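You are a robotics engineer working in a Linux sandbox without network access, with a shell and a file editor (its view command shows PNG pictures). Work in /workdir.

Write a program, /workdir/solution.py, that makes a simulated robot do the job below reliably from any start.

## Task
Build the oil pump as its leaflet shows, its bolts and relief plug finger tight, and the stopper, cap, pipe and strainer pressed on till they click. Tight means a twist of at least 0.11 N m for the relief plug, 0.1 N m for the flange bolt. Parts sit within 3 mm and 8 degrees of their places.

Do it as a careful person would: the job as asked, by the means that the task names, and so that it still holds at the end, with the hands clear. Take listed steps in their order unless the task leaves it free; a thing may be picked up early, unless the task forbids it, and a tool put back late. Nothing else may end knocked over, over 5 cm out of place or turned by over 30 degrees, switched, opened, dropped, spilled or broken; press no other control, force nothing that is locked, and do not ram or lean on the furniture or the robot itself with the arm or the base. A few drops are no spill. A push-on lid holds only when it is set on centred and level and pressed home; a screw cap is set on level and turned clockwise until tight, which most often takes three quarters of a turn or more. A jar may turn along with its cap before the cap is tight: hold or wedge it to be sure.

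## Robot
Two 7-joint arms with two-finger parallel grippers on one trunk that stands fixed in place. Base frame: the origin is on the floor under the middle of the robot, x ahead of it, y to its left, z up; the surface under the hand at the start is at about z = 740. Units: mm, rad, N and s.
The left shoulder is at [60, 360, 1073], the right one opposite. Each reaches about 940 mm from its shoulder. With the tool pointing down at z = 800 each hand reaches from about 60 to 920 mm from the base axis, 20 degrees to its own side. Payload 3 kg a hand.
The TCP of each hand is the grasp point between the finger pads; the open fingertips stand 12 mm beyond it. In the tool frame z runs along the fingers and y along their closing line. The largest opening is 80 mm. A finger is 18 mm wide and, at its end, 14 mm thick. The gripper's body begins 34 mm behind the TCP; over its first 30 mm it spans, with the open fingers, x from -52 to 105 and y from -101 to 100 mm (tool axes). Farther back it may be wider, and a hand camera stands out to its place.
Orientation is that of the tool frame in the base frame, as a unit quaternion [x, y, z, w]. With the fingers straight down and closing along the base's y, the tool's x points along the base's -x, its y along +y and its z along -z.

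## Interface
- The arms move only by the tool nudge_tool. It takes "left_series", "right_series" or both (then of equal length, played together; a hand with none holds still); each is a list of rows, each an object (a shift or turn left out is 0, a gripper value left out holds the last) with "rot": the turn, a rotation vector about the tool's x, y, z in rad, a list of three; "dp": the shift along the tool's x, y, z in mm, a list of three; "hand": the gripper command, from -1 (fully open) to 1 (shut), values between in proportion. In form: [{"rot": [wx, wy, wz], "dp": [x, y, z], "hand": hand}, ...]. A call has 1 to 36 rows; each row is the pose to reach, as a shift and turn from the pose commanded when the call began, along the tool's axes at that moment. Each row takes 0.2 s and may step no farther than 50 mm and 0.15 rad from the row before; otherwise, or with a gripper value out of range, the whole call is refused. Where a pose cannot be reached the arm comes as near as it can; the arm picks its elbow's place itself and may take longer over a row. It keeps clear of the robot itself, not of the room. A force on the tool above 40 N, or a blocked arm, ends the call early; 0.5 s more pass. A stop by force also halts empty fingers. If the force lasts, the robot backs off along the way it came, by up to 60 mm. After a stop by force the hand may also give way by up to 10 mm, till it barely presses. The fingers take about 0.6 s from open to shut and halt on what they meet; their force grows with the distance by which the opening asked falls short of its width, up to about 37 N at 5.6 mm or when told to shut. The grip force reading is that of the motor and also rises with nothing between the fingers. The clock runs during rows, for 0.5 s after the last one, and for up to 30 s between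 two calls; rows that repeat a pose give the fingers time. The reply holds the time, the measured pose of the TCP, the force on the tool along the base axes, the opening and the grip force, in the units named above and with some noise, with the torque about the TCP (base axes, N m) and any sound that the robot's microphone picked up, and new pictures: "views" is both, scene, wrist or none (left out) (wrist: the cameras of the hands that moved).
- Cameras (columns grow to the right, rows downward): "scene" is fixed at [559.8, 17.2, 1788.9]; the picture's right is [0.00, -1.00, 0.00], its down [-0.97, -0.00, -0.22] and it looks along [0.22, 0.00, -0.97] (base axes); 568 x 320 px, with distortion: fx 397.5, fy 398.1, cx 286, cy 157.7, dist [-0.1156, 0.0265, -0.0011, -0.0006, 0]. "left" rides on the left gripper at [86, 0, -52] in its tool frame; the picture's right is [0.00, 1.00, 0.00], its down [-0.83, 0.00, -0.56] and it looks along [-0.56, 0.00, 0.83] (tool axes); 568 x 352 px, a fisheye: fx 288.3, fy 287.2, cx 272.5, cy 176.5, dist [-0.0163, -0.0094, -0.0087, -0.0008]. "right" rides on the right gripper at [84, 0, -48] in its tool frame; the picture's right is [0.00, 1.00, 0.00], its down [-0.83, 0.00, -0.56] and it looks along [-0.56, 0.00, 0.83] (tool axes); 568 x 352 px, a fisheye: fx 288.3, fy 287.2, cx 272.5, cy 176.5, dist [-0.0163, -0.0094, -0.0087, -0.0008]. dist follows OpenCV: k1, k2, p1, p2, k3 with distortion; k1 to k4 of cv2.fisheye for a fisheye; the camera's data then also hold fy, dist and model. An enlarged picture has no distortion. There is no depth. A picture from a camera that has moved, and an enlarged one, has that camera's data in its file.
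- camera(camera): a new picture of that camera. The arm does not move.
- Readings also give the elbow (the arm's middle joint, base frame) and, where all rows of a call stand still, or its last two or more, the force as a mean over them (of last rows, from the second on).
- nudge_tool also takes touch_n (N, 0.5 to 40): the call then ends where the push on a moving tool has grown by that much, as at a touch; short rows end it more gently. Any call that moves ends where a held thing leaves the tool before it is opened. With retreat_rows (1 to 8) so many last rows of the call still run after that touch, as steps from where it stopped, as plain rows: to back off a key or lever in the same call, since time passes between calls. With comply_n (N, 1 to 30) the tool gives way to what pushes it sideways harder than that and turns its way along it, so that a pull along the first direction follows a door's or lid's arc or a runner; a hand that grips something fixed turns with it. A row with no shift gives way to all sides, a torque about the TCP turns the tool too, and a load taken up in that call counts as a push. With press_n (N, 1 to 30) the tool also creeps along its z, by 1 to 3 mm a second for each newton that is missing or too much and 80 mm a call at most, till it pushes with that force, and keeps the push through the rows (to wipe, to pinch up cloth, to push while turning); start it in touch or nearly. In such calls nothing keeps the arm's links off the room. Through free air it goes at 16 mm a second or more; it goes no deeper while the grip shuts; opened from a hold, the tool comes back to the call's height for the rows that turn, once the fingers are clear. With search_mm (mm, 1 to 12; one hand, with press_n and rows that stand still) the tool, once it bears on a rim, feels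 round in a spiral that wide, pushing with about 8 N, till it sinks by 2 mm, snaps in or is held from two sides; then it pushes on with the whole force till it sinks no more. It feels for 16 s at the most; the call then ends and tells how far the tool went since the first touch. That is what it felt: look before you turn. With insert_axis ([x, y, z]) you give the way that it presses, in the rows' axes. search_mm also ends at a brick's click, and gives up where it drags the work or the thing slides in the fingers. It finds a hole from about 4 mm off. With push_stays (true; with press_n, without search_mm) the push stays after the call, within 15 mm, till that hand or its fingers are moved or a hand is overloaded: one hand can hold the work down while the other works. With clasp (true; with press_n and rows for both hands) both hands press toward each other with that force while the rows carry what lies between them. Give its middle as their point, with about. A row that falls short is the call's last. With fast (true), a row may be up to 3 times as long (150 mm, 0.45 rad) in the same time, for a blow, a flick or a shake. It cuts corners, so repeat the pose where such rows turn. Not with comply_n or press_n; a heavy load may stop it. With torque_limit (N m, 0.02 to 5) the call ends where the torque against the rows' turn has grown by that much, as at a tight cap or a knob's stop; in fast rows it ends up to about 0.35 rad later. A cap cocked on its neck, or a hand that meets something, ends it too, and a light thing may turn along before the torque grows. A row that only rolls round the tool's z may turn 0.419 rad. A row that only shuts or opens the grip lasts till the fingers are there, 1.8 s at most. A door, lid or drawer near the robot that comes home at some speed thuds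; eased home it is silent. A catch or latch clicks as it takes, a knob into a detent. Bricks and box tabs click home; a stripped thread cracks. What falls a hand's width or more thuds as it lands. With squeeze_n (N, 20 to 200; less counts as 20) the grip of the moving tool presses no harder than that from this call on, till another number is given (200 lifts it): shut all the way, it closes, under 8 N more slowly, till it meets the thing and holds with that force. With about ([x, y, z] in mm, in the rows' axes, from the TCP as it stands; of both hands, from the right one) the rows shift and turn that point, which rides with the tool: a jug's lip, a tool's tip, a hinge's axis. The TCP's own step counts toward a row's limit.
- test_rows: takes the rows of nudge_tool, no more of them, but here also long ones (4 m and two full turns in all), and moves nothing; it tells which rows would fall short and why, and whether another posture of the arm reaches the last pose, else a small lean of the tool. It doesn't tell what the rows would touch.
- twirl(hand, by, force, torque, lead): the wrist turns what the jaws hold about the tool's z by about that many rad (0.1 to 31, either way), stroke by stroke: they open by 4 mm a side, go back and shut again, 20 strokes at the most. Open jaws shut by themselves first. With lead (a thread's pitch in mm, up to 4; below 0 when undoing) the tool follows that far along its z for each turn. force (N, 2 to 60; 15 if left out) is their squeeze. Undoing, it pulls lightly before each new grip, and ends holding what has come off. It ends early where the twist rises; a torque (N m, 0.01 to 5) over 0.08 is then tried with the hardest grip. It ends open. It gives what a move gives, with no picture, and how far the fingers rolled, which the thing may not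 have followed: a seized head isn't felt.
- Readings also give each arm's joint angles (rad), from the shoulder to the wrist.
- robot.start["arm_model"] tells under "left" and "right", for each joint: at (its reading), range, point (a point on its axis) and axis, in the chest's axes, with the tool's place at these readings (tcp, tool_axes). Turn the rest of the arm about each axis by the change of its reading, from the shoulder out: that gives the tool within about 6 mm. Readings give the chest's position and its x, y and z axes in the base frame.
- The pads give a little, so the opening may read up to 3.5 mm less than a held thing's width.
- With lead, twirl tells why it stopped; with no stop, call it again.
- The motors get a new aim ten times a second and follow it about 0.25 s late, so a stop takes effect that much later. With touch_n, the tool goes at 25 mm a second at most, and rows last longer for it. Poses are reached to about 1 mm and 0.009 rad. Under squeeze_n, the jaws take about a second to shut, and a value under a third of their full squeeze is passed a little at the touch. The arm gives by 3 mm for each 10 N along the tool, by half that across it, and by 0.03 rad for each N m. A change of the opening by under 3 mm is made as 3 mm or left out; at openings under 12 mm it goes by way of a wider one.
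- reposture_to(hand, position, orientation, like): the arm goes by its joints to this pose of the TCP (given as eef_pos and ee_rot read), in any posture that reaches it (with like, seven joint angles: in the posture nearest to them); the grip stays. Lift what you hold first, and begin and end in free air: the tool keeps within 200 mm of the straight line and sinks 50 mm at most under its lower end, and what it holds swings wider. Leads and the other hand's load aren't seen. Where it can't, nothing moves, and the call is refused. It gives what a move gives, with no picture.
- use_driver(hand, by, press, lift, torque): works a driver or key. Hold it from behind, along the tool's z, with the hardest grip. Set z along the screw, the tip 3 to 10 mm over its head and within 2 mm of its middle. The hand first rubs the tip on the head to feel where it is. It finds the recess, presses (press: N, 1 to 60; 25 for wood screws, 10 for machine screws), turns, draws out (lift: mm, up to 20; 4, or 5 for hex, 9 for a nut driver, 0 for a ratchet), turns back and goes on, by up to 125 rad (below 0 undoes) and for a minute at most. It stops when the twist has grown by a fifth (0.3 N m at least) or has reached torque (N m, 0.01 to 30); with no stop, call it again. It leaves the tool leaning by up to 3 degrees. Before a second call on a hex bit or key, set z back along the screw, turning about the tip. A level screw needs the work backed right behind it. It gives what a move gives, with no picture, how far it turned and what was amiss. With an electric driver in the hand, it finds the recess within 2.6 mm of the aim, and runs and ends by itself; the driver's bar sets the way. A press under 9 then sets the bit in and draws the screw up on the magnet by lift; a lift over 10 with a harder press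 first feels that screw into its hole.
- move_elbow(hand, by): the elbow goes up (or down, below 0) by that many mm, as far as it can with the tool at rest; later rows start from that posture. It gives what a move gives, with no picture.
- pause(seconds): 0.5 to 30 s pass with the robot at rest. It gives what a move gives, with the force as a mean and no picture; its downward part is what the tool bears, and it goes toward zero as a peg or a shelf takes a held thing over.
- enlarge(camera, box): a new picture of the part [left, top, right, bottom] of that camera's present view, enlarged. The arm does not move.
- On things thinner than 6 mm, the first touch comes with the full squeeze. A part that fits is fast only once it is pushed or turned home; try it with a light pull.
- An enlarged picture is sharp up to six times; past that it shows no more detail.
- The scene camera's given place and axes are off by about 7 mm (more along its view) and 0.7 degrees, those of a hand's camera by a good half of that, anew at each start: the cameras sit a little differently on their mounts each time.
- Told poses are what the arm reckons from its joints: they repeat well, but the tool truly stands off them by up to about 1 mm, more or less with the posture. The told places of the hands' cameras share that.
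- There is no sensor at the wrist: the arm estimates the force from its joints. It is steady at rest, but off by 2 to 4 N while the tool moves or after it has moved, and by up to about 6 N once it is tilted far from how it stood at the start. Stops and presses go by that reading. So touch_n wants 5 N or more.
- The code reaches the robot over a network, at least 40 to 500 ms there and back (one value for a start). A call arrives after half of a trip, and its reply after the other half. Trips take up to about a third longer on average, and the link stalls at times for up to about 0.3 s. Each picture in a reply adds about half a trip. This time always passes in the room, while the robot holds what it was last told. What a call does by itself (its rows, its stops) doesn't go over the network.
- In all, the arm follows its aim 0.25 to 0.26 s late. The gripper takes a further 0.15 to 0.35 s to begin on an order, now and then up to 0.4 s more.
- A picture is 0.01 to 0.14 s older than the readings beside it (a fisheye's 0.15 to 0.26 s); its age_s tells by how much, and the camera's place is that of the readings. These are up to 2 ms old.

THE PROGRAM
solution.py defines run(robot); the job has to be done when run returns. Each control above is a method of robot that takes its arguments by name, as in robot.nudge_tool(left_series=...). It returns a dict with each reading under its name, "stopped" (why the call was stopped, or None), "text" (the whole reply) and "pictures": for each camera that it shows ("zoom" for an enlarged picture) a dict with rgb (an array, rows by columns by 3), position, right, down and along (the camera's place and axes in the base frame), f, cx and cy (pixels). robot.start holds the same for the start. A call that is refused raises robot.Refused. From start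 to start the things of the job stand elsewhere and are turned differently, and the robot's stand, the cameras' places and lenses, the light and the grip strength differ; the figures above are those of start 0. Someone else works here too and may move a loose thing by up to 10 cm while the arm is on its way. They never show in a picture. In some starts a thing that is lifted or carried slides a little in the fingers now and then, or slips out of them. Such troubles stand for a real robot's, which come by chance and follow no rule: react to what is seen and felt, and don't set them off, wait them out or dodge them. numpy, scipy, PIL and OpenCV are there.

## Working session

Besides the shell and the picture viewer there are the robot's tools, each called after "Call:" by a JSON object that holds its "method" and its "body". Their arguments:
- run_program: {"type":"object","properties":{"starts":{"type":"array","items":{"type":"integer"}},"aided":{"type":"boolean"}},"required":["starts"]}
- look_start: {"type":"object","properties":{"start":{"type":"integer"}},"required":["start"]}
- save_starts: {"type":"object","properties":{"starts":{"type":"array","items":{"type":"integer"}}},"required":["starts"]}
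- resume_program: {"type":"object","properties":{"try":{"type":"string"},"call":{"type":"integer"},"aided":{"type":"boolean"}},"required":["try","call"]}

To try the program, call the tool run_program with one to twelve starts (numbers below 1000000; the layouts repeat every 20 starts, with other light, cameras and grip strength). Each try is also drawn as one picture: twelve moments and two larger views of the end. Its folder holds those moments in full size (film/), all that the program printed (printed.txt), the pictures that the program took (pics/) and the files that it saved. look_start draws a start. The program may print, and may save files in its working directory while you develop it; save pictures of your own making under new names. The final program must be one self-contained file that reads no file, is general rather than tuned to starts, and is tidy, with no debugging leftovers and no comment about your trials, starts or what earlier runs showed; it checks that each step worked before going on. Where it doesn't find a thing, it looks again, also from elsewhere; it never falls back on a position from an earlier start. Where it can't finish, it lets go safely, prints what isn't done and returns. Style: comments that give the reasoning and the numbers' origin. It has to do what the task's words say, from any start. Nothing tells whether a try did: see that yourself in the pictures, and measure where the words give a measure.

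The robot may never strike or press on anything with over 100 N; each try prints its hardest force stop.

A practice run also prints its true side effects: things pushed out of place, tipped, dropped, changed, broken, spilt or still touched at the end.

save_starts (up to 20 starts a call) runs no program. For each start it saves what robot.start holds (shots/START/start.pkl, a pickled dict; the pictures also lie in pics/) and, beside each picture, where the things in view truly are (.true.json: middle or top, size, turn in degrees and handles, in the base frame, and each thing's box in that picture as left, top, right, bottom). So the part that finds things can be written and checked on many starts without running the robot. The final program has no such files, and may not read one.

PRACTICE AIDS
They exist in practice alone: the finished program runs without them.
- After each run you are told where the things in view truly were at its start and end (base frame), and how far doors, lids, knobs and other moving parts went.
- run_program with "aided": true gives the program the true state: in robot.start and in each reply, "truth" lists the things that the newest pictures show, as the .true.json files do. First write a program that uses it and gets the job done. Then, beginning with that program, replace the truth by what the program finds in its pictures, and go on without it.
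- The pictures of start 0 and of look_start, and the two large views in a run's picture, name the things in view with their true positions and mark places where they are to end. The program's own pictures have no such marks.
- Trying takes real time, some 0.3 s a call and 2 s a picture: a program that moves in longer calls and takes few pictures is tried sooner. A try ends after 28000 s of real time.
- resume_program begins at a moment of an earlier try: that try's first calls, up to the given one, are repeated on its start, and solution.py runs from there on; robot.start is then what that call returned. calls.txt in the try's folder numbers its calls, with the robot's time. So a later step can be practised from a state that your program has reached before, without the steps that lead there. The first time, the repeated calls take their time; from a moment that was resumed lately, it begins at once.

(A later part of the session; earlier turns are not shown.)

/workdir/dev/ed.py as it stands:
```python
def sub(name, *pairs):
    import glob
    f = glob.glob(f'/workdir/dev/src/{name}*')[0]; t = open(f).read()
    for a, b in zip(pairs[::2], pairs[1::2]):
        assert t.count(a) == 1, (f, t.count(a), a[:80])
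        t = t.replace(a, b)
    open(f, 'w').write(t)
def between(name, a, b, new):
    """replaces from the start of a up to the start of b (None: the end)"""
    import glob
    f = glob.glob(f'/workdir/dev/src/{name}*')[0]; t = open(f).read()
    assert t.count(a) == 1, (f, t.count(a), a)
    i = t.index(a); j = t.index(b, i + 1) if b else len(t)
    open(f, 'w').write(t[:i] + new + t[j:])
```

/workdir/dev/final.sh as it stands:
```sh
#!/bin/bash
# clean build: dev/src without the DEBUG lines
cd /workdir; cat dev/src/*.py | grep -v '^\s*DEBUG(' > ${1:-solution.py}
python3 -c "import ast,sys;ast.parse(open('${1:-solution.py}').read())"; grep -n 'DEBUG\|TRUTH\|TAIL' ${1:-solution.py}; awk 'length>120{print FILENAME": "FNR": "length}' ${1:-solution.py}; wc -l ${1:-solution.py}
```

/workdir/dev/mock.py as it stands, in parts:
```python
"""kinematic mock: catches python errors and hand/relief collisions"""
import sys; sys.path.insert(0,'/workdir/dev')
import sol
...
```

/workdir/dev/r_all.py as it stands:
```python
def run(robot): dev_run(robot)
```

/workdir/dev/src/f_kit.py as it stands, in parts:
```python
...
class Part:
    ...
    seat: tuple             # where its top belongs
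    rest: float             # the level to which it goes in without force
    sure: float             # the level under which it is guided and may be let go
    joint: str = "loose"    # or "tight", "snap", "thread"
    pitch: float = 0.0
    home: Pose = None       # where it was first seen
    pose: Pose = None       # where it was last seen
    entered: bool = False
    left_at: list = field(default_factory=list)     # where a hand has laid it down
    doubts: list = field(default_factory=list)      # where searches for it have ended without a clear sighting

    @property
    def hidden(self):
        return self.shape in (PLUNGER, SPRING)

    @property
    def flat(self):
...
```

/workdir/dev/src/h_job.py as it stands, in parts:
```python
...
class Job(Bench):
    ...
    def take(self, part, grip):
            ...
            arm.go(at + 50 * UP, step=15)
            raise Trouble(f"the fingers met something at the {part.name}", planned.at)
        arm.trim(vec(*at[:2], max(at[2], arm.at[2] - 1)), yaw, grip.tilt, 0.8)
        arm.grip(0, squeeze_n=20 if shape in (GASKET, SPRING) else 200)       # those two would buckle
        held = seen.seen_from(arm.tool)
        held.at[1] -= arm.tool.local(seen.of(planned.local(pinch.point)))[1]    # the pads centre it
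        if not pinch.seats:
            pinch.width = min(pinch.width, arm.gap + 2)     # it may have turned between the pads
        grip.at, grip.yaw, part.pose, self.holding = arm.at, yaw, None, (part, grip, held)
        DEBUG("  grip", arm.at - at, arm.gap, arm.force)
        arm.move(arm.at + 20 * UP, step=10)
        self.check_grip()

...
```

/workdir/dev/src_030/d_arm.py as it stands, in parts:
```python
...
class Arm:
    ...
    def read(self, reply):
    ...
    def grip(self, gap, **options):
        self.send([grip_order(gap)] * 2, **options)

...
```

```bash
cd /workdir && cat dev/dbg.py; cat dev/build.sh; nproc; free -g; df -h /workdir | tail -1
```

```text
# ---- development only
import pickle, time, os, traceback
np.set_printoptions(precision=1, suppress=True, linewidth=200)
_out = open("out.txt", "w") if os.path.exists("solution.py") and os.getcwd() != "/workdir" else None
_calls = [0]; _t0 = time.time(); _spy = [None]; _limit = [1e9]
def DEBUG(*a):
    print(f"[{_calls[0]} {time.time()-_t0:.0f}s]", *[round(float(x), 2) if isinstance(x, (float, np.floating)) else x for x in a], file=_out, flush=True)
def TAIL(arm):
    t = arm.reply["text"].split("chest axes")[1].partition("\n")[2].strip()
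    return re.sub(r"stops so far.*|; the commanded pose.*|\(\w+ hand\)", "", t).replace("\n", " ").strip()[:300]
def TRUTH(arm, part, pose):
    w = part.name.replace("flange ", "").replace("relief ", "").split()[0]
    c = arm.frame.of(part.middle(pose))
    ts = [t for t in (_spy[0].truth() if _spy[0] else []) if w in t["name"] and not (w == "plug" and "plunger" in t["name"])]
    if not ts: return ""
    t = min(ts, key=lambda t: np.linalg.norm(t["centre"] - c))
    return f"T{np.array(t['centre']) - c} {t['tilt']} {t['yaw']}"
class Spy:
    def __init__(self, robot):
        self.r = robot; self.start = robot.start; self.Refused = robot.Refused; self.log = open("texts.txt", "w")
        self.last = None; _spy[0] = self
    def truth(self):
        t = self.last
        return (t.get("things", []) if isinstance(t, dict) else t) or []
    def __getattr__(self, name):
        def call(**k):
            if _calls[0] > _limit[0] and name == "camera":
                _limit[0] = 1e9; raise RuntimeError("dev limit")
            r = getattr(self.r, name)(**k); _calls[0] += 1
            if name in ("camera", "enlarge"): self.last = r.get("truth", self.last)
            self.log.write(f"=== {_calls[0]} {name} { {a: (len(b) if a.endswith('series') else b) for a, b in k.items()} }\n{r['text']}\n"); self.log.flush()
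            return r
        return call
def _enc(v): return ("Pose", v.at, v.axes) if isinstance(v, Pose) else v
def _dec(v): return Pose(*v[1:]) if isinstance(v, tuple) and len(v) == 3 and isinstance(v[0], str) else v
def save_state(name, job):
    arms = [{k: _enc(v) for k, v in a.__dict__.items() if k not in ("robot", "reply")} for a in job.arms]
    pickle.dump((_calls[0], arms, [(_enc(p.pose), p.entered, _enc(p.home)) for p in job.parts], job.fixtures), open(f"state_{name}.pkl", "wb"))
    DEBUG("state", name)
def load_state(robot, path):
    job = Job.__new__(Job); job.parts = kit(); job.holding = None; job.tried = []; job.arms = []
    _calls[0], arms, parts, job.fixtures = pickle.load(open(path, "rb"))
    for d in arms:
        a = Arm.__new__(Arm); a.__dict__.update({k: _dec(v) for k, v in d.items()}); a.robot = robot; a.settled = False
        if robot: a.read(robot.start)
        job.arms.append(a)
    for p, (pose, entered, *home) in zip(job.parts, parts): p.pose, p.entered, p.home = _dec(pose), entered, _dec(home[0] if home else pose)
    return job
def start_no():
    return int(re.search(r"start(\d+)", os.getcwd()).group(1))
def inject(job, names, seed):
    """drops the named parts once, on the move, somewhere along their first carry"""
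    rng = np.random.default_rng(seed); todo = set(names); send = Arm.send; carry = Job.carry; armed = [None]
    def my_carry(self, *a):
        n = self.holding[0].name
        if n in todo: todo.discard(n); armed[0] = n
        return carry(self, *a)
    def my_send(self, rows, **o):
        if armed[0] and job.holding and job.holding[1].arm is self and len(rows) > 6:
            k = int(rng.integers(1, len(rows))); n = armed[0]; armed[0] = None; total = len(rows)
            rows = [dict(r, **(grip_order(min(80, self.gap + 9)) if i >= k else {})) for i, r in enumerate((rows + rows[-1:] * 3)[:k + 3])]
            send(self, rows, **o)
            DEBUG("INJECT", n, k, total, self.at)
            send(self, [dict(dp=(UP * 25 @ self.tool.axes).tolist())]); send(self, [grip_order(0)] * 2)
            return dict(self.reply, stopped="injected")
        return send(self, rows, **o)
    Arm.send = my_send; Job.carry = my_carry
def dev_run(robot, resume=None, first=0, last=19, skip=(), hook=None, go_on=False):
    robot = Spy(robot)
    job = load_state(robot, resume) if resume else Job(robot)
    try:
        if not resume:
            job.survey(); job.arms[0].settled = False; job.arms[0].settle(); save_state("0", job)
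        if hook: hook(job)
        for k, part in enumerate(job.parts):
            if first <= k < last and k not in skip:
                try:
                    job.mount(part)
                except Exception as e:
                    DEBUG("FAILED", part.name, traceback.format_exc()[-700:]); print("FAILED", part.name, e)
                    if not go_on or k in (0, 1, 2, 3, 7, 8): break
                    job.clear_hands()
                job.arms[0].settled = False; job.arms[0].settle(); save_state(str(k + 1), job)
        DEBUG("END")
    except Exception as e:
        DEBUG("FAILED", traceback.format_exc()[-900:]); print("FAILED", e)
    job.clear_hands()
def inject_at(job, name, where):
    """drops the named part once, at the first row whose place satisfies where"""
    todo = [name]; send = Arm.send
    def my_send(self, rows, **o):
        if todo and job.holding and job.holding[1].arm is self and job.holding[0].name == name and len(rows) > 4:
            ks = [k for k, r in enumerate(rows) if "dp" in r and where(self.tool.of(r["dp"]))]
            if ks:
                k = ks[0]; todo.clear(); p = self.tool.of(rows[k]["dp"])
                rows = [dict(r, **(grip_order(min(80, self.gap + 9)) if i >= k else {})) for i, r in enumerate((rows + rows[-1:] * 3)[:k + 3])]
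                send(self, rows, **o)
                DEBUG("INJECT", name, p, self.at)
                send(self, [dict(dp=(UP * 25 @ self.tool.axes).tolist())]); send(self, [grip_order(0)] * 2)
                return dict(self.reply, stopped="injected")
        return send(self, rows, **o)
    Arm.send = my_send
#!/bin/bash
# usage: build.sh [extra dev files]
cd /workdir; cat dev/src/*.py dev/dbg.py "$@" > solution.py; cat dev/src/*.py dev/dbg.py > dev/sol.py; python3 -c "import ast;ast.parse(open('solution.py').read())"
2
               total        used        free      shared  buff/cache   available
Mem:               3           0           3           0           0           3
Swap:              0           0           0
/dev/vda        252G  5.5G   76G   7% /
```

```bash
cd /workdir && cat > /tmp/e.py <<'EOF'
import sys; sys.path.insert(0,'/workdir/dev')
from ed import *
sub('h', '''        grip.at, grip.yaw, part.pose, self.holding = arm.at, yaw, None, (part, grip, held)
''', '''        grip.at, grip.yaw, self.holding = arm.at, yaw, (part, grip, held)
        part.pose, part.left_at = None, []
''')
sub('f', '# where a hand has laid it down', '# where a hand has laid it down, till it is taken again')
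EOF
python3 /tmp/e.py; dev/build.sh dev/r_all.py; timeout 550 python3 dev/mock.py 2>&1 | tail -12 | cut -c1-160
```

```text
sprocket plan 0 right 30.0 15 [0.  0.  4.9] 9.0 43 True [ 0.  18.  49.4] 30.0 15.0
   -> 289 462 []
cap plan 0 right 10.0 18 [0.  0.  3.2] 11.0 20 True [ 0.  18.  65.2] 30 18.0
  press left -20 0 [ 0.  18.  64.2] -2.5
   -> 308 494 []
pipe plan 0 left 0.0 0 [ 0.  0. -8.] 20.0 16 True [-38.    0.   78.3] -20 -0.0
  press left -20 0 [-38.    0.   77.3] -13.8
   -> 324 521 []
strainer plan 0 right 10.0 4 [0.  0.  1.6] 11.0 44.4 True [-38.    0.   91.7] 30 4.0
  press left -20 0 [-38.    0.   90.7] -4.3
   -> 346 554 []
[]
```

Call:
{"method": "run_program", "body": {"starts": [121,122,123,124,125,126,127,128,129,130,131,132]}}

```text
start 121: the program ran to its end; ended at 1909 s after 1413 calls; force stops 0; side effects: none; picture: runs/031_start121/film.png
truly, at the start (base frame, mm): long shafted gear middle [835.0, 239.0, 802.0], turned -90.0 degrees; short shafted gear middle [835.0, 317.0, 782.0], turned -90.0 degrees; dowel pin middle [775.0, 344.0, 770.0], turned -90.0 degrees; dowel pin middle [720.0, 344.0, 770.0], turned -90.0 degrees; relief plunger middle [775.0, 240.0, 771.0], turned -90.0 degrees; relief spring middle [775.0, 292.0, 771.0], turned -90.0 degrees; pump gasket middle [695.0, -168.0, 761.0], turned -90.0 degrees; pump cover middle [835.0, -168.0, 765.0], turned -90.0 degrees; shaft collar middle [850.0, -272.0, 757.0], turned -90.0 degrees; drive sprocket middle [780.0, -295.0, 757.0], turned -90.0 degrees; relief plug middle [775.0, 395.0, 770.0], turned -90.0 degrees; flange bolt middle [720.0, 240.0, 773.0], turned -90.0 degrees; flange bolt middle [720.0, 292.0, 773.0], turned -90.0 degrees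; flange bolt middle [668.0, 240.0, 773.0], turned -90.0 degrees; flange bolt middle [668.0, 292.0, 773.0], turned -90.0 degrees; outlet stopper middle [720.0, 395.0, 768.0], turned -90.0 degrees
truly, at the end (base frame, mm): long shafted gear middle [780.0, 67.0, 816.0], turned -80.0 degrees; dowel pin middle [780.0, -1.0, 803.0], turned -150.0 degrees; dowel pin middle [780.0, 101.0, 803.0], turned 180.0 degrees; pump gasket middle [780.0, 49.0, 803.0], turned -90.0 degrees; pump cover middle [780.0, 50.0, 817.0], turned -90.0 degrees; shaft collar middle [780.0, 68.0, 835.0], turned -70.0 degrees; drive sprocket middle [781.0, 68.0, 845.0], turned -91.0 degrees; relief plug middle [780.0, -46.0, 826.0], turned 115.0 degrees; flange bolt middle [810.0, 98.0, 809.0], turned -112.0 degrees; flange bolt middle [810.0, 2.0, 809.0], turned -128.0 degrees; flange bolt middle [750.0, 2.0, 809.0], turned -101.0 degrees; flange bolt middle [750.0, 98.0, 809.0], turned -131.0 degrees; outlet stopper middle [818.0, 50.0, 823.0], turned 16.0 degrees; retaining cap middle [780.0, 68.0, 858.0], turned -81.0 degrees; pick-up pipe middle [742.0, 50.0, 843.0], turned -110.0 degrees; oil strainer middle [742.0, 50.0, 881.0], turned -60.0 degrees
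Trying again: the relief plug slipped out of the fingers.
Trying again: the relief plug slipped out of the fingers.
Trying again: the stopper slipped out of the fingers.
Trying again: the stopper had to be laid down for a better grip.
Trying again: the stopper had to be laid down for a better grip.
Trying again: the strainer slipped out of the fingers.

start 122: the program ran to its end; ended at 1607 s after 1208 calls; force stops 0; side effects: none; picture: runs/031_start122/film.png
truly, at the start (base frame, mm): long shafted gear middle [835.0, 239.0, 802.0], turned -90.0 degrees; short shafted gear middle [835.0, 317.0, 782.0], turned -90.0 degrees; dowel pin middle [775.0, 344.0, 770.0], turned -90.0 degrees; dowel pin middle [720.0, 344.0, 770.0], turned -90.0 degrees; relief plunger middle [775.0, 240.0, 771.0], turned -90.0 degrees; relief spring middle [775.0, 292.0, 771.0], turned -90.0 degrees; pump gasket middle [695.0, -168.0, 761.0], turned -90.0 degrees; pump cover middle [835.0, -168.0, 765.0], turned -90.0 degrees; shaft collar middle [850.0, -272.0, 757.0], turned -90.0 degrees; drive sprocket middle [780.0, -295.0, 757.0], turned -90.0 degrees; relief plug middle [775.0, 395.0, 770.0], turned -90.0 degrees; flange bolt middle [720.0, 240.0, 773.0], turned -90.0 degrees; flange bolt middle [720.0, 292.0, 773.0], turned -90.0 degrees; flange bolt middle [668.0, 240.0, 773.0], turned -90.0 degrees; flange bolt middle [668.0, 292.0, 773.0], turned -90.0 degrees; outlet stopper middle [720.0, 395.0, 768.0], turned -90.0 degrees
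truly, at the end (base frame, mm): long shafted gear middle [780.0, 68.0, 816.0], turned -97.0 degrees; short shafted gear middle [780.0, 31.0, 796.0], turned -86.0 degrees; dowel pin middle [780.0, -1.0, 803.0], turned -141.0 degrees; dowel pin middle [780.0, 101.0, 802.0], turned -175.0 degrees; relief plunger middle [781.0, -46.0, 781.0], turned -110.0 degrees; relief spring middle [780.0, -45.0, 803.0], turned -110.0 degrees; pump gasket middle [780.0, 50.0, 803.0], turned -90.0 degrees; pump cover middle [780.0, 50.0, 817.0], turned -90.0 degrees; shaft collar middle [780.0, 68.0, 835.0], turned -70.0 degrees; drive sprocket middle [780.0, 68.0, 845.0], turned -90.0 degrees; relief plug middle [781.0, -46.0, 826.0], turned -90.0 degrees; flange bolt middle [810.0, 2.0, 809.0], turned -122.0 degrees; flange bolt middle [810.0, 98.0, 809.0], turned -107.0 degrees; flange bolt middle [750.0, 2.0, 809.0], turned -96.0 degrees; flange bolt middle [750.0, 98.0, 809.0], turned -127.0 degrees; outlet stopper middle [818.0, 50.0, 823.0], turned -101.0 degrees

start 123: the program ran to its end; ended at 1761 s after 1220 calls; force stops 1, the hardest at 40 N; side effects: none; picture: runs/031_start123/film.png
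truly, at the start (base frame, mm): long shafted gear middle [835.0, 240.0, 802.0], turned -90.0 degrees; short shafted gear middle [835.0, 318.0, 782.0], turned -90.0 degrees; dowel pin middle [775.0, 344.0, 770.0], turned -90.0 degrees; dowel pin middle [720.0, 344.0, 770.0], turned -90.0 degrees; relief plunger middle [775.0, 240.0, 771.0], turned -90.0 degrees; relief spring middle [775.0, 292.0, 771.0], turned -90.0 degrees; pump gasket middle [695.0, -168.0, 761.0], turned -90.0 degrees; pump cover middle [835.0, -168.0, 765.0], turned -90.0 degrees; shaft collar middle [850.0, -272.0, 757.0], turned -90.0 degrees; drive sprocket middle [780.0, -295.0, 757.0], turned -90.0 degrees; relief plug middle [775.0, 395.0, 770.0], turned -90.0 degrees; flange bolt middle [720.0, 240.0, 773.0], turned -90.0 degrees; flange bolt middle [720.0, 292.0, 773.0], turned -90.0 degrees; flange bolt middle [668.0, 240.0, 773.0], turned -90.0 degrees; flange bolt middle [668.0, 292.0, 773.0], turned -90.0 degrees; outlet stopper middle [720.0, 395.0, 768.0], turned -90.0 degrees
truly, at the end (base frame, mm): long shafted gear middle [780.0, 68.0, 816.0], turned -87.0 degrees; short shafted gear middle [780.0, 31.0, 796.0], turned -90.0 degrees; dowel pin middle [780.0, -1.0, 803.0], turned -136.0 degrees; dowel pin middle [780.0, 101.0, 803.0], turned -175.0 degrees; relief plunger middle [781.0, -46.0, 781.0], turned -110.0 degrees; relief spring middle [780.0, -46.0, 803.0], turned -112.0 degrees; pump gasket middle [780.0, 50.0, 803.0], turned -90.0 degrees; pump cover middle [780.0, 50.0, 817.0], turned -90.0 degrees; shaft collar middle [780.0, 68.0, 835.0], turned -71.0 degrees; drive sprocket middle [780.0, 68.0, 845.0], turned -90.0 degrees; relief plug middle [780.0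, -46.0, 826.0], turned -90.0 degrees; flange bolt middle [810.0, 98.0, 809.0], turned -105.0 degrees; flange bolt middle [750.0, 98.0, 809.0], turned -124.0 degrees; flange bolt middle [750.0, 2.0, 809.0], turned -94.0 degrees; flange bolt middle [810.0, 2.0, 809.0], turned -120.0 degrees; outlet stopper middle [818.0, 50.0, 823.0], turned -99.0 degrees

start 124: the program ran to its end; ended at 1640 s after 1228 calls; force stops 0; side effects: none; picture: runs/031_start124/film.png
truly, at the start (base frame, mm): long shafted gear middle [835.0, 239.0, 802.0], turned -90.0 degrees; short shafted gear middle [835.0, 317.0, 782.0], turned -90.0 degrees; dowel pin middle [775.0, 344.0, 770.0], turned -90.0 degrees; dowel pin middle [720.0, 344.0, 770.0], turned -90.0 degrees; relief plunger middle [775.0, 240.0, 771.0], turned -90.0 degrees; relief spring middle [775.0, 292.0, 771.0], turned -90.0 degrees; pump gasket middle [695.0, -168.0, 761.0], turned -90.0 degrees; pump cover middle [835.0, -168.0, 765.0], turned -90.0 degrees; shaft collar middle [850.0, -272.0, 757.0], turned -90.0 degrees; drive sprocket middle [780.0, -295.0, 757.0], turned -90.0 degrees; relief plug middle [775.0, 395.0, 770.0], turned -90.0 degrees; flange bolt middle [720.0, 240.0, 773.0], turned -90.0 degrees; flange bolt middle [720.0, 292.0, 773.0], turned -90.0 degrees; flange bolt middle [668.0, 240.0, 773.0], turned -90.0 degrees; flange bolt middle [668.0, 292.0, 773.0], turned -90.0 degrees; outlet stopper middle [720.0, 395.0, 768.0], turned -90.0 degrees
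truly, at the end (base frame, mm): long shafted gear middle [780.0, 67.0, 816.0], turned -79.0 degrees; short shafted gear middle [780.0, 31.0, 796.0], turned -98.0 degrees; dowel pin middle [780.0, 101.0, 803.0], turned -175.0 degrees; dowel pin middle [780.0, -1.0, 803.0], turned -135.0 degrees; relief spring middle [779.0, -47.0, 803.0], turned -105.0 degrees; pump gasket middle [780.0, 50.0, 803.0], turned -90.0 degrees; pump cover middle [780.0, 50.0, 817.0], turned -90.0 degrees; shaft collar middle [780.0, 68.0, 835.0], turned -70.0 degrees; drive sprocket middle [780.0, 68.0, 845.0], turned -89.0 degrees; relief plug middle [780.0, -46.0, 826.0], turned -90.0 degrees; flange bolt middle [810.0, 98.0, 809.0], turned -107.0 degrees; flange bolt middle [810.0, 2.0, 809.0], turned -122.0 degrees; flange bolt middle [750.0, 2.0, 809.0], turned -97.0 degrees; flange bolt middle [750.0, 98.0, 809.0], turned -125.0 degrees; outlet stopper middle [818.0, 50.0, 823.0], turned -100.0 degrees; retaining cap middle [780.0, 68.0, 858.0], turned -80.0 degrees
Trying again: the relief spring slipped out of the fingers.

start 125: the program ran to its end; ended at 1862 s after 1239 calls; force stops 0; side effects: none; picture: runs/031_start125/film.png
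truly, at the start (base frame, mm): long shafted gear middle [835.0, 239.0, 802.0], turned -90.0 degrees; short shafted gear middle [835.0, 317.0, 782.0], turned -90.0 degrees; dowel pin middle [775.0, 344.0, 770.0], turned -90.0 degrees; dowel pin middle [720.0, 344.0, 770.0], turned -90.0 degrees; relief plunger middle [775.0, 240.0, 771.0], turned -90.0 degrees; relief spring middle [775.0, 292.0, 771.0], turned -90.0 degrees; pump gasket middle [695.0, -168.0, 761.0], turned -90.0 degrees; pump cover middle [835.0, -168.0, 765.0], turned -90.0 degrees; shaft collar middle [850.0, -272.0, 757.0], turned -90.0 degrees; drive sprocket middle [780.0, -295.0, 757.0], turned -90.0 degrees; relief plug middle [775.0, 395.0, 770.0], turned -90.0 degrees; flange bolt middle [720.0, 240.0, 773.0], turned -90.0 degrees; flange bolt middle [720.0, 292.0, 773.0], turned -90.0 degrees; flange bolt middle [668.0, 240.0, 773.0], turned -90.0 degrees; flange bolt middle [668.0, 292.0, 773.0], turned -90.0 degrees; outlet stopper middle [720.0, 395.0, 768.0], turned -90.0 degrees
truly, at the end (base frame, mm): long shafted gear middle [780.0, 68.0, 816.0], turned -83.0 degrees; short shafted gear middle [780.0, 31.0, 796.0], turned -94.0 degrees; dowel pin middle [780.0, 101.0, 803.0], turned 180.0 degrees; dowel pin middle [780.0, -1.0, 803.0], turned -150.0 degrees; relief plunger middle [780.0, -46.0, 781.0], turned -106.0 degrees; relief spring middle [780.0, -46.0, 803.0], turned -107.0 degrees; pump gasket middle [780.0, 50.0, 803.0], turned -90.0 degrees; pump cover middle [780.0, 50.0, 817.0], turned -90.0 degrees; shaft collar middle [780.0, 68.0, 835.0], turned -70.0 degrees; drive sprocket middle [780.0, 68.0, 845.0], turned -89.0 degrees; relief plug middle [780.0,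 -46.0, 826.0], turned -91.0 degrees; flange bolt middle [810.0, 98.0, 809.0], turned -110.0 degrees; flange bolt middle [750.0, 98.0, 809.0], turned -128.0 degrees; flange bolt middle [750.0, 2.0, 809.0], turned -98.0 degrees; flange bolt middle [810.0, 2.0, 809.0], turned -124.0 degrees; outlet stopper middle [818.0, 50.0, 823.0], turned -101.0 degrees
Trying again: the strainer has been moved.

start 126: the program ran to its end; ended at 1847 s after 1397 calls; force stops 0; side effects: none; picture: runs/031_start126/film.png
truly, at the start (base frame, mm): long shafted gear middle [835.0, 239.0, 802.0], turned -90.0 degrees; short shafted gear middle [835.0, 317.0, 782.0], turned -90.0 degrees; dowel pin middle [775.0, 344.0, 770.0], turned -90.0 degrees; dowel pin middle [720.0, 344.0, 770.0], turned -90.0 degrees; relief plunger middle [775.0, 240.0, 771.0], turned -90.0 degrees; relief spring middle [775.0, 292.0, 771.0], turned -90.0 degrees; pump gasket middle [695.0, -168.0, 761.0], turned -90.0 degrees; pump cover middle [835.0, -168.0, 765.0], turned -90.0 degrees; shaft collar middle [850.0, -272.0, 757.0], turned -90.0 degrees; drive sprocket middle [780.0, -295.0, 757.0], turned -90.0 degrees; relief plug middle [775.0, 395.0, 770.0], turned -90.0 degrees; flange bolt middle [720.0, 240.0, 773.0], turned -90.0 degrees; flange bolt middle [720.0, 292.0, 773.0], turned -90.0 degrees; flange bolt middle [668.0, 240.0, 773.0], turned -90.0 degrees; flange bolt middle [668.0, 292.0, 773.0], turned -90.0 degrees; outlet stopper middle [720.0, 395.0, 768.0], turned -90.0 degrees
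truly, at the end (base frame, mm): dowel pin middle [780.0, -1.0, 802.0], turned -136.0 degrees; pump gasket middle [780.0, 50.0, 803.0], turned -90.0 degrees; pump cover middle [780.0, 50.0, 817.0], turned -90.0 degrees; shaft collar middle [780.0, 68.0, 835.0], turned -75.0 degrees; drive sprocket middle [780.0, 68.0, 845.0], turned -90.0 degrees; relief plug middle [780.0, -46.0, 826.0], turned -90.0 degrees; flange bolt middle [810.0, 98.0, 809.0], turned -106.0 degrees; flange bolt middle [810.0, 2.0, 809.0], turned -123.0 degrees; flange bolt middle [750.0, 2.0, 809.0], turned -97.0 degrees; flange bolt middle [750.0, 98.0, 809.0], turned -126.0 degrees; outlet stopper middle [818.0, 50.0, 823.0], turned -100.0 degrees; retaining cap middle [780.0, 68.0, 858.0], turned -71.0 degrees; pick-up pipe middle [742.0, 50.0, 843.0], turned -107.0 degrees; oil strainer middle [742.0, 50.0, 881.0], turned -71.0 degrees; green kit board middle [750.0, 50.0, 753.0], turned -90.0 degrees; pump body middle [780.0, 28.0, 787.0], turned -90.0 degrees
Trying again: the relief plunger slipped out of the fingers.
Trying again: the relief plunger had to be laid down for a better grip.
Trying again: the collar slipped out of the fingers.
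Trying again: the collar slipped out of the fingers.
Trying again: the pipe slipped out of the fingers.

start 127: the program ran to its end; ended at 1742 s after 1366 calls; force stops 0; side effects: none; picture: runs/031_start127/film.png
truly, at the start (base frame, mm): long shafted gear middle [835.0, 239.0, 802.0], turned -90.0 degrees; short shafted gear middle [835.0, 317.0, 782.0], turned -90.0 degrees; dowel pin middle [775.0, 344.0, 770.0], turned -90.0 degrees; dowel pin middle [720.0, 344.0, 770.0], turned -90.0 degrees; relief plunger middle [775.0, 240.0, 771.0], turned -90.0 degrees; relief spring middle [775.0, 292.0, 771.0], turned -90.0 degrees; pump gasket middle [695.0, -168.0, 761.0], turned -90.0 degrees; pump cover middle [835.0, -168.0, 765.0], turned -90.0 degrees; shaft collar middle [850.0, -272.0, 757.0], turned -90.0 degrees; drive sprocket middle [780.0, -295.0, 757.0], turned -90.0 degrees; relief plug middle [775.0, 395.0, 770.0], turned -90.0 degrees; flange bolt middle [720.0, 240.0, 773.0], turned -90.0 degrees; flange bolt middle [720.0, 292.0, 773.0], turned -90.0 degrees; flange bolt middle [668.0, 240.0, 773.0], turned -90.0 degrees; flange bolt middle [668.0, 292.0, 773.0], turned -90.0 degrees; outlet stopper middle [720.0, 395.0, 768.0], turned -90.0 degrees
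truly, at the end (base frame, mm): long shafted gear middle [780.0, 67.0, 816.0], turned -94.0 degrees; short shafted gear middle [780.0, 31.0, 796.0], turned -90.0 degrees; dowel pin middle [780.0, -1.0, 802.0], turned -150.0 degrees; dowel pin middle [780.0, 100.0, 802.0], turned -70.0 degrees; pump gasket middle [780.0, 50.0, 803.0], turned -90.0 degrees; pump cover middle [780.0, 50.0, 817.0], turned -90.0 degrees; shaft collar middle [780.0, 68.0, 835.0], turned -74.0 degrees; drive sprocket middle [780.0, 68.0, 845.0], turned -90.0 degrees; relief plug middle [780.0, -46.0, 826.0], turned -40.0 degrees; flange bolt middle [810.0, 97.0, 809.0], turned -108.0 degrees; flange bolt middle [810.0, 1.0, 809.0], turned -140.0 degrees; flange bolt middle [750.0, 2.0, 809.0], turned -99.0 degrees; flange bolt middle [750.0, 98.0, 809.0], turned -129.0 degrees; outlet stopper middle [818.0, 50.0, 823.0], turned -100.0 degrees; retaining cap middle [780.0, 68.0, 858.0], turned -71.0 degrees; pick-up pipe middle [742.0, 50.0, 843.0], turned -111.0 degrees
Trying again: the dowel 2 slipped out of the fingers.
Trying again: the dowel 2 had to be laid down for a better grip.
Trying again: the relief plug slipped out of the fingers.
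Trying again: the cover slipped out of the fingers.
Trying again: the strainer has been moved.

start 128: the program ran to its end; ended at 1796 s after 1292 calls; force stops 0; side effects: none; picture: runs/031_start128/film.png
truly, at the start (base frame, mm): long shafted gear middle [835.0, 239.0, 802.0], turned -90.0 degrees; short shafted gear middle [835.0, 317.0, 782.0], turned -90.0 degrees; dowel pin middle [775.0, 344.0, 770.0], turned -90.0 degrees; dowel pin middle [720.0, 344.0, 770.0], turned -90.0 degrees; relief plunger middle [775.0, 240.0, 771.0], turned -90.0 degrees; relief spring middle [775.0, 292.0, 771.0], turned -90.0 degrees; pump gasket middle [695.0, -168.0, 761.0], turned -90.0 degrees; pump cover middle [835.0, -168.0, 765.0], turned -90.0 degrees; shaft collar middle [850.0, -272.0, 757.0], turned -90.0 degrees; drive sprocket middle [780.0, -295.0, 757.0], turned -90.0 degrees; relief plug middle [775.0, 395.0, 770.0], turned -90.0 degrees; flange bolt middle [720.0, 240.0, 773.0], turned -90.0 degrees; flange bolt middle [720.0, 292.0, 773.0], turned -90.0 degrees; flange bolt middle [668.0, 240.0, 773.0], turned -90.0 degrees; flange bolt middle [668.0, 292.0, 773.0], turned -90.0 degrees; outlet stopper middle [720.0, 395.0, 768.0], turned -90.0 degrees
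truly, at the end (base frame, mm): long shafted gear middle [780.0, 67.0, 816.0], turned -114.0 degrees; short shafted gear middle [780.0, 31.0, 796.0], turned -104.0 degrees; dowel pin middle [780.0, -1.0, 803.0], turned -149.0 degrees; dowel pin middle [780.0, 100.0, 802.0], turned -172.0 degrees; relief plunger middle [780.0, -46.0, 781.0], turned -111.0 degrees; relief spring middle [780.0, -47.0, 803.0], turned -114.0 degrees; pump gasket middle [780.0, 49.0, 803.0], turned -90.0 degrees; pump cover middle [780.0, 50.0, 817.0], turned -91.0 degrees; shaft collar middle [780.0, 67.0, 835.0], turned -70.0 degrees; drive sprocket middle [781.0, 67.0, 845.0], turned -70.0 degrees; relief plug middle [780.0, -46.0, 826.0], turned -90.0 degrees; flange bolt middle [810.0, 97.0, 809.0], turned -107.0 degrees; flange bolt middle [810.0, 1.0, 809.0], turned -123.0 degrees; flange bolt middle [750.0, 2.0, 809.0], turned -97.0 degrees; flange bolt middle [750.0, 98.0, 809.0], turned -126.0 degrees; outlet stopper middle [818.0, 49.0, 823.0], turned -101.0 degrees
Trying again: the sprocket slipped out of the fingers.
Trying again: the sprocket slipped out of the fingers.

start 129: the program ran to its end; ended at 1948 s after 1289 calls; force stops 0; side effects: none; picture: runs/031_start129/film.png
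truly, at the start (base frame, mm): long shafted gear middle [835.0, 239.0, 802.0], turned -90.0 degrees; short shafted gear middle [835.0, 317.0, 782.0], turned -90.0 degrees; dowel pin middle [775.0, 344.0, 770.0], turned -90.0 degrees; dowel pin middle [720.0, 344.0, 770.0], turned -90.0 degrees; relief plunger middle [775.0, 240.0, 771.0], turned -90.0 degrees; relief spring middle [775.0, 292.0, 771.0], turned -90.0 degrees; pump gasket middle [695.0, -168.0, 761.0], turned -90.0 degrees; pump cover middle [835.0, -168.0, 765.0], turned -90.0 degrees; shaft collar middle [850.0, -272.0, 757.0], turned -90.0 degrees; drive sprocket middle [780.0, -295.0, 757.0], turned -90.0 degrees; relief plug middle [775.0, 395.0, 770.0], turned -90.0 degrees; flange bolt middle [720.0, 240.0, 773.0], turned -90.0 degrees; flange bolt middle [720.0, 292.0, 773.0], turned -90.0 degrees; flange bolt middle [668.0, 240.0, 773.0], turned -90.0 degrees; flange bolt middle [668.0, 292.0, 773.0], turned -90.0 degrees; outlet stopper middle [720.0, 395.0, 768.0], turned -90.0 degrees
truly, at the end (base frame, mm): dowel pin middle [780.0, -2.0, 802.0], turned -135.0 degrees; dowel pin middle [780.0, 100.0, 803.0], turned -176.0 degrees; pump gasket middle [780.0, 49.0, 803.0], turned -90.0 degrees; pump cover middle [780.0, 50.0, 817.0], turned -90.0 degrees; shaft collar middle [780.0, 67.0, 835.0], turned -72.0 degrees; drive sprocket middle [780.0, 67.0, 845.0], turned -90.0 degrees; relief plug middle [780.0, -47.0, 826.0], turned -90.0 degrees; flange bolt middle [810.0, 97.0, 809.0], turned -107.0 degrees; flange bolt middle [810.0, 1.0, 809.0], turned -122.0 degrees; flange bolt middle [750.0, 1.0, 809.0], turned -96.0 degrees; flange bolt middle [750.0, 97.0, 809.0], turned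 -126.0 degrees; outlet stopper middle [818.0, 49.0, 823.0], turned -101.0 degrees; retaining cap middle [780.0, 67.0, 858.0], turned -70.0 degrees; pick-up pipe middle [742.0, 50.0, 843.0], turned -103.0 degrees; oil strainer middle [742.0, 50.0, 881.0], turned -73.0 degrees; green kit board middle [750.0, 50.0, 753.0], turned -90.0 degrees
Trying again: the pipe slipped out of the fingers.
Trying again: the strainer slipped out of the fingers.

start 130: the program ran to its end; ended at 672 s after 416 calls; force stops 0; side effects: none; picture: runs/031_start130/film.png
truly, at the start (base frame, mm): long shafted gear middle [835.0, 239.0, 802.0], turned -90.0 degrees; short shafted gear middle [835.0, 317.0, 782.0], turned -90.0 degrees; dowel pin middle [775.0, 344.0, 770.0], turned -90.0 degrees; dowel pin middle [720.0, 344.0, 770.0], turned -90.0 degrees; relief plunger middle [775.0, 240.0, 771.0], turned -90.0 degrees; relief spring middle [775.0, 292.0, 771.0], turned -90.0 degrees; pump gasket middle [695.0, -168.0, 761.0], turned -90.0 degrees; pump cover middle [835.0, -168.0, 765.0], turned -90.0 degrees; shaft collar middle [850.0, -272.0, 757.0], turned -90.0 degrees; drive sprocket middle [780.0, -295.0, 757.0], turned -90.0 degrees; relief plug middle [775.0, 395.0, 770.0], turned -90.0 degrees; flange bolt middle [720.0, 240.0, 773.0], turned -90.0 degrees; flange bolt middle [720.0, 292.0, 773.0], turned -90.0 degrees; flange bolt middle [668.0, 240.0, 773.0], turned -90.0 degrees; flange bolt middle [668.0, 292.0, 773.0], turned -90.0 degrees; outlet stopper middle [720.0, 395.0, 768.0], turned -90.0 degrees
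truly, at the end (base frame, mm): long shafted gear middle [780.0, 67.0, 816.0], turned -114.0 degrees; short shafted gear middle [780.0, 31.0, 796.0], turned -103.0 degrees; dowel pin middle [780.0, -1.0, 802.0], turned -145.0 degrees; dowel pin middle [780.0, 101.0, 802.0], turned -176.0 degrees; relief plunger middle [780.0, -46.0, 781.0], turned -104.0 degrees; relief spring middle [780.0, -46.0, 803.0], turned -112.0 degrees; pump gasket middle [695.0, -168.0, 761.0], turned -90.0 degrees; pump cover middle [835.0, -168.0, 765.0], turned -90.0 degrees; shaft collar middle [850.0, -272.0, 757.0], turned -90.0 degrees; drive sprocket middle [780.0, -295.0, 757.0], turned -90.0 degrees; relief plug middle [780.0, -46.0, 832.0], turned -56.0 degrees; flange bolt middle [720.0, 240.0, 773.0], turned -90.0 degrees; flange bolt middle [720.0, 292.0, 773.0], turned -90.0 degrees; flange bolt middle [668.0, 240.0, 773.0], turned -90.0 degrees; flange bolt middle [668.0, 292.0, 773.0], turned -90.0 degrees; outlet stopper middle [720.0, 395.0, 768.0], turned -90.0 degrees
Trying again: the relief plug slipped out of the fingers.
Trying again: the relief plug slipped out of the fingers.
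Trying again: the relief plug had to be laid down for a better grip.
Trying again: the right hand didn't get to [  0. -96.  62.]: out of reach.
Trying again: the right hand didn't get to [-13.  -7. 150.]: out of reach.
Trying again: the right hand didn't get to [-13.  -7. 150.]: out of reach.
Trying again: the right hand didn't get to [-13.  -7. 150.]: out of reach.
Trying again: the right hand didn't get to [-13.  -7. 150.]: out of reach.
Trying again: the right hand didn't get to [-13.  -7. 150.]: out of reach.
Trying again: the right hand didn't get to [-13.  -7. 150.]: out of reach.
Trying again: the right hand didn't get to [-13.  -7. 150.]: out of reach.
Trying again: the right hand didn't get to [-13.  -7. 150.]: out of reach.
Trying again: the right hand didn't get to [-13.  -7. 150.]: out of reach.
Trying again: the right hand didn't get to [-13.  -7. 150.]: out of reach.
FAILED relief plug the relief plug is nowhere to be seen
While clearing the hands: the right hand didn't get to [-14. -88. 128.]: out of reach.

start 131: the program ran to its end; ended at 1609 s after 1200 calls; force stops 1, the hardest at 40 N; side effects: none; picture: runs/031_start131/film.png
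truly, at the start (base frame, mm): long shafted gear middle [835.0, 239.0, 802.0], turned -90.0 degrees; short shafted gear middle [835.0, 317.0, 782.0], turned -90.0 degrees; dowel pin middle [775.0, 344.0, 770.0], turned -90.0 degrees; dowel pin middle [720.0, 344.0, 770.0], turned -90.0 degrees; relief plunger middle [775.0, 240.0, 771.0], turned -90.0 degrees; relief spring middle [775.0, 292.0, 771.0], turned -90.0 degrees; pump gasket middle [695.0, -168.0, 761.0], turned -90.0 degrees; pump cover middle [835.0, -168.0, 765.0], turned -90.0 degrees; shaft collar middle [850.0, -272.0, 757.0], turned -90.0 degrees; drive sprocket middle [780.0, -295.0, 757.0], turned -90.0 degrees; relief plug middle [775.0, 395.0, 770.0], turned -90.0 degrees; flange bolt middle [720.0, 240.0, 773.0], turned -90.0 degrees; flange bolt middle [720.0, 292.0, 773.0], turned -90.0 degrees; flange bolt middle [668.0, 240.0, 773.0], turned -90.0 degrees; flange bolt middle [668.0, 292.0, 773.0], turned -90.0 degrees; outlet stopper middle [720.0, 395.0, 768.0], turned -90.0 degrees
truly, at the end (base frame, mm): long shafted gear middle [780.0, 68.0, 816.0], turned -96.0 degrees; short shafted gear middle [780.0, 31.0, 796.0], turned -86.0 degrees; dowel pin middle [780.0, -1.0, 802.0], turned -146.0 degrees; dowel pin middle [780.0, 101.0, 803.0], turned -176.0 degrees; relief plunger middle [780.0, -46.0, 781.0], turned -110.0 degrees; relief spring middle [780.0, -46.0, 803.0], turned -94.0 degrees; pump gasket middle [780.0, 50.0, 803.0], turned -90.0 degrees; pump cover middle [780.0, 50.0, 817.0], turned -90.0 degrees; shaft collar middle [780.0, 68.0, 835.0], turned -71.0 degrees; drive sprocket middle [780.0, 68.0, 845.0], turned -89.0 degrees; relief plug middle [780.0,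 -46.0, 826.0], turned -90.0 degrees; flange bolt middle [810.0, 98.0, 809.0], turned -109.0 degrees; flange bolt middle [750.0, 98.0, 809.0], turned -128.0 degrees; flange bolt middle [750.0, 2.0, 809.0], turned -98.0 degrees; flange bolt middle [810.0, 2.0, 809.0], turned -124.0 degrees; outlet stopper middle [818.0, 50.0, 823.0], turned -101.0 degrees

start 132: the program ran to its end; ended at 2297 s after 1326 calls; force stops 0; side effects: none; picture: runs/031_start132/film.png
truly, at the start (base frame, mm): long shafted gear middle [835.0, 239.0, 802.0], turned -90.0 degrees; short shafted gear middle [835.0, 317.0, 782.0], turned -90.0 degrees; dowel pin middle [775.0, 344.0, 770.0], turned -90.0 degrees; dowel pin middle [720.0, 344.0, 770.0], turned -90.0 degrees; relief plunger middle [775.0, 240.0, 771.0], turned -90.0 degrees; relief spring middle [775.0, 292.0, 771.0], turned -90.0 degrees; pump gasket middle [695.0, -168.0, 761.0], turned -90.0 degrees; pump cover middle [835.0, -168.0, 765.0], turned -90.0 degrees; shaft collar middle [850.0, -272.0, 757.0], turned -90.0 degrees; drive sprocket middle [780.0, -295.0, 757.0], turned -90.0 degrees; relief plug middle [775.0, 395.0, 770.0], turned -90.0 degrees; flange bolt middle [720.0, 240.0, 773.0], turned -90.0 degrees; flange bolt middle [720.0, 292.0, 773.0], turned -90.0 degrees; flange bolt middle [668.0, 240.0, 773.0], turned -90.0 degrees; flange bolt middle [668.0, 292.0, 773.0], turned -90.0 degrees; outlet stopper middle [720.0, 395.0, 768.0], turned -90.0 degrees
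truly, at the end (base frame, mm): long shafted gear middle [780.0, 67.0, 816.0], turned -114.0 degrees; short shafted gear middle [780.0, 31.0, 796.0], turned -103.0 degrees; dowel pin middle [780.0, -2.0, 802.0], turned -140.0 degrees; dowel pin middle [780.0, 100.0, 803.0], turned -176.0 degrees; pump gasket middle [780.0, 49.0, 803.0], turned -90.0 degrees; pump cover middle [780.0, 49.0, 817.0], turned -90.0 degrees; shaft collar middle [780.0, 68.0, 835.0], turned -70.0 degrees; drive sprocket middle [780.0, 68.0, 845.0], turned -90.0 degrees; relief plug middle [780.0, -47.0, 826.0], turned 167.0 degrees; flange bolt middle [810.0, 1.0, 809.0], turned -123.0 degrees; flange bolt middle [750.0, 97.0, 809.0], turned -127.0 degrees; flange bolt middle [750.0, 1.0, 809.0], turned -97.0 degrees; flange bolt middle [810.0, 97.0, 809.0], turned -106.0 degrees; outlet stopper middle [818.0, 49.0, 823.0], turned -102.0 degrees; retaining cap middle [780.0, 68.0, 858.0], turned -80.0 degrees; pick-up pipe middle [742.0, 50.0, 843.0], turned -110.0 degrees
Trying again: the relief plug slipped out of the fingers.
Trying again: the relief plug had to be laid down for a better grip.
Trying again: the cover slipped out of the fingers.
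```

```bash
cd /workdir; grep -n "relief plug plan" runs/031_start130/out.txt | cut -c1-200; awk '/state 6/{f=1} f' runs/031_start130/out.txt | cut -c1-170 | sed -n 22,50p
```

```text
159:[272 637s] relief plug plan 0 left 0.4 18 [0.  0.  4.7] 9.5 19 True [  0.  -96.   40.5] -10 18.0
168:[308 691s] relief plug plan 0 right 51.93 4 [0.  0.  3.1] 9.5 19 True [  0.  -96.   40.5] 50 4.0
178:[343 762s] relief plug plan 0 right 128.78 -12 [0.  0.  4.6] 9.0 19 False [-104.3  -61.4  -34. ] 8.78 -12
188:[380 826s] relief plug plan 0 right 185.02 -50 [0. 0. 6.] 8.59 19 True [  0.  -96.   40.5] 50 49.95
[347 771s]   glance 0.84 [-0.6  0.1  0. ]
[350 774s]   glance 0.91 [-1.   0.4  0. ]
[350 774s]   both 0.92 [-0.3 -0.3  1.2] -0.17 
[351 775s]   lower 8 False [ 0.2 -0.2 -0.1] [-0.6 -0.2  1.5] 28.0
[352 778s]   grip [ 0.1 -0.3  0.1] 20.2 [-1.8 -0.6  2.2]
[357 789s]   lower 8 False [ 0.2 -0.1  0.7] [-1.3 -0.5  3.2] 20.2
[359 793s] LOST the relief plug had to be laid down for a better grip [-104.1  -61.5  -33.3]
[362 797s]   pump 0.77 [-0.  -0.5  0. ] 0.03
[380 825s]   examined 0.72 [-109.1  -62.3  -41.7] 98.73 0.75 [-109.9  -62.9  -40.1] 99.95 -174.98 True 
[380 826s] relief plug plan 0 right 185.02 -50 [0. 0. 6.] 8.59 19 True [  0.  -96.   40.5] 50 49.95
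[384 836s]   glance 0.57 [-0.2 -0.   0. ]
[387 838s]   glance 0.63 [-0.2 -0.   0. ]
[387 838s]   both 0.64 [-0.3 -0.1 -1. ] 0.01 
[388 839s]   lower 8 False [-0.5 -0.4  0.7] [ 0.5 -0.8 -0.7] 28.0
[389 842s]   grip [-0.7 -0.3  0.7] 20.5 [ 0.4 -0.8 -0.6]
[396 854s]   in hand 0.55 -0.69 20.5 
[397 857s]   lower 8 True [ 0.1 -0.1  1.3] [ 2.1 -0.3 -0.5] 20.3
[397 857s]   set in 40.85 [ 0.1 -0.1] [ 2.1 -0.3 -0.5] 20.3
[402 870s]   gauge relief plug 0.74 0.8 40.62 -23.48 0.0 
[404 872s] LOST the right hand didn't get to [  0. -96.  62.]: out of reach None
[405 873s] LOST the right hand didn't get to [-13.  -7. 150.]: out of reach None
[406 874s] LOST the right hand didn't get to [-13.  -7. 150.]: out of reach None
[407 874s] LOST the right hand didn't get to [-13.  -7. 150.]: out of reach None
[408 875s] LOST the right hand didn't get to [-13.  -7. 150.]: out of reach None
[409 876s] LOST the right hand didn't get to [-13.  -7. 150.]: out of reach None
[410 877s] LOST the right hand didn't get to [-13.  -7. 150.]: out of reach None
[411 878s] LOST the right hand didn't get to [-13.  -7. 150.]: out of reach None
[412 879s] LOST the right hand didn't get to [-13.  -7. 150.]: out of reach None
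[413 879s] LOST the right hand didn't get to [-13.  -7. 150.]: out of reach None
```

```bash
cd /workdir && python3 - <<'EOF'
import re
t=open('runs/031_start130/texts.txt').read().split('=== ')[1:]
for blk in t:
    L=blk.strip().split('\n'); n=int(L[0].split()[0])
    if n<372 or n>400 or 'enlarge' in L[0] or 'camera' in L[0] or 'pause' in L[0]: continue
    g=lambda k:next((l.split(': ',1)[1] for l in L if l.startswith(k)),'')
    rest=[l for l in L[1:] if not re.match(r'(left|right)_|clock|chest|stops so far',l)]
    print(L[0][:60], g('right_eef_pos'), g('right_joint'), g('right_elbow'), 'L', g('left_eef_pos'), ' '.join(rest)[:420])
EOF
```

```text
375 nudge_tool {'right_series': 8} [670.2, -17.7, 811.7] [0.431, 0.799, 0.096, 1.569, -0.101, 0.777, 0.044] [315.1, -234.1, 1235.0] L [619.8, 299.4, 960.0] right joints allow a turn about the tool's z of: [2.443, -4.014]
378 nudge_tool {'right_series': 14} [672.3, -0.0, 812.4] [0.648, 0.833, -0.141, 1.511, 0.15, 0.806, 1.237] [296.9, -194.9, 1225.0] L [619.8, 299.3, 960.1] right joints allow a turn about the tool's z of: [1.047, -5.411]
381 nudge_tool {'right_series': 17} [669.8, -6.3, 829.6] [0.538, 1.059, 0.101, 1.002, -0.339, 1.464, -0.52] [326.9, -190.9, 1156.0] L [619.9, 299.3, 960.0] right joints allow a turn about the tool's z of: [2.793, -3.316]
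382 nudge_tool {'right_series': 17} [665.9, -12.9, 847.3] [0.621, 0.66, -0.131, 1.803, -2.002, 0.304, -0.775] [276.1, -217.9, 1273.0] L [619.8, 299.2, 960.1] right joints allow a turn about the tool's z of: [3.665, -4.189]
385 nudge_tool {'right_series': 3} [667.5, -12.6, 792.8] [0.602, 0.78, -0.101, 1.733, -2.096, 0.335, -0.668] [296.1, -207.8, 1240.1] L [619.7, 299.3, 960.1] right joints allow a turn about the tool's z of: [3.665, -4.189]
388 nudge_tool {'right_series': 7, 'touch_n': 8} [666.2, -13.5, 768.1] [0.59, 0.833, -0.084, 1.705, -2.157, 0.353, -0.611] [304.1, -205.0, 1225.0] L [619.8, 299.3, 960.1] right joints allow a turn about the tool's z of: [3.665, -4.363]
389 nudge_tool {'right_series': 2, 'squeeze_n': 200} [666.0, -13.4, 768.1] [0.59, 0.833, -0.084, 1.705, -2.157, 0.353, -0.613] [304.1, -205.0, 1225.0] L [619.8, 299.3, 960.1] right joints allow a turn about the tool's z of: [3.665, -4.363]
390 nudge_tool {'right_series': 3} [665.7, -13.1, 788.0] [0.597, 0.787, -0.094, 1.731, -2.122, 0.337, -0.649] [298.0, -208.2, 1238.1] L [619.8, 299.3, 960.0] right joints allow a turn about the tool's z of: [3.665, -4.189]
391 nudge_tool {'right_series': 14} [720.1, -32.0, 838.2] [0.204, 0.901, 0.347, 1.358, -0.335, 0.932, -1.422] [343.9, -272.0, 1207.8] L [619.9, 299.3, 960.0] right joints allow a turn about the tool's z of: [3.84, -2.443]
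392 nudge_tool {'right_series': 13} [775.1, -52.4, 853.0] [-0.213, 1.04, 0.771, 1.681, 0.312, -0.094, -1.175] [368.0, -368.1, 1181.9] L [619.9, 299.2, 960.1] right joints allow a turn about the tool's z of: [4.014, -3.665]
393 nudge_tool {'right_series': 1} [775.1, -52.4, 852.9] [-0.213, 1.04, 0.771, 1.681, 0.311, -0.093, -1.175] [368.0, -368.1, 1181.9] L [619.8, 299.3, 960.1] right joints allow a turn about the tool's z of: [4.014, -3.665]
394 nudge_tool {'right_series': 1} [775.1, -51.3, 853.1] [-0.213, 1.044, 0.775, 1.681, 0.307, -0.103, -1.18] [367.9, -366.9, 1181.0] L [619.8, 299.3, 960.1] right joints allow a turn about the tool's z of: [4.014, -3.665]
397 nudge_tool {'right_series': 3, 'touch_n': 8} [775.0, -51.8, 845.2] [-0.215, 1.065, 0.778, 1.674, 0.298, -0.112, -1.185] [370.1, -368.0, 1175.1] L [619.8, 299.3, 960.1] right joints allow a turn about the tool's z of: [4.014, -3.665] stopped in row 3 (right hand): the force on the tool changed by as much as was asked; the commanded pose now lies on the row's line, as far along as the tool got
398 nudge_tool {'right_series': 6, 'torque_limit': 0.5} [772.3, -46.5, 844.9] [0.606, 1.094, 0.033, 1.15, 1.792, -0.461, -1.442] [320.1, -176.1, 1145.1] L [619.8, 299.6, 960.1] right joints allow a turn about the tool's z of: [4.189, -2.269]
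399 nudge_tool {'right_series': 2} [772.3, -46.5, 845.0] [0.599, 1.101, 0.047, 1.133, 1.798, -0.476, -1.454] [321.0, -177.0, 1141.8] L [619.8, 299.2, 960.1] right joints allow a turn about the tool's z of: [4.189, -2.269]
400 nudge_tool {'right_series': 3} [771.8, -46.7, 871.9] [0.562, 1.054, 0.106, 1.138, 1.824, -0.511, -1.532] [322.0, -184.9, 1158.2] L [619.8, 299.2, 960.1] right joints allow a turn about the tool's z of: [4.189, -2.094]
```

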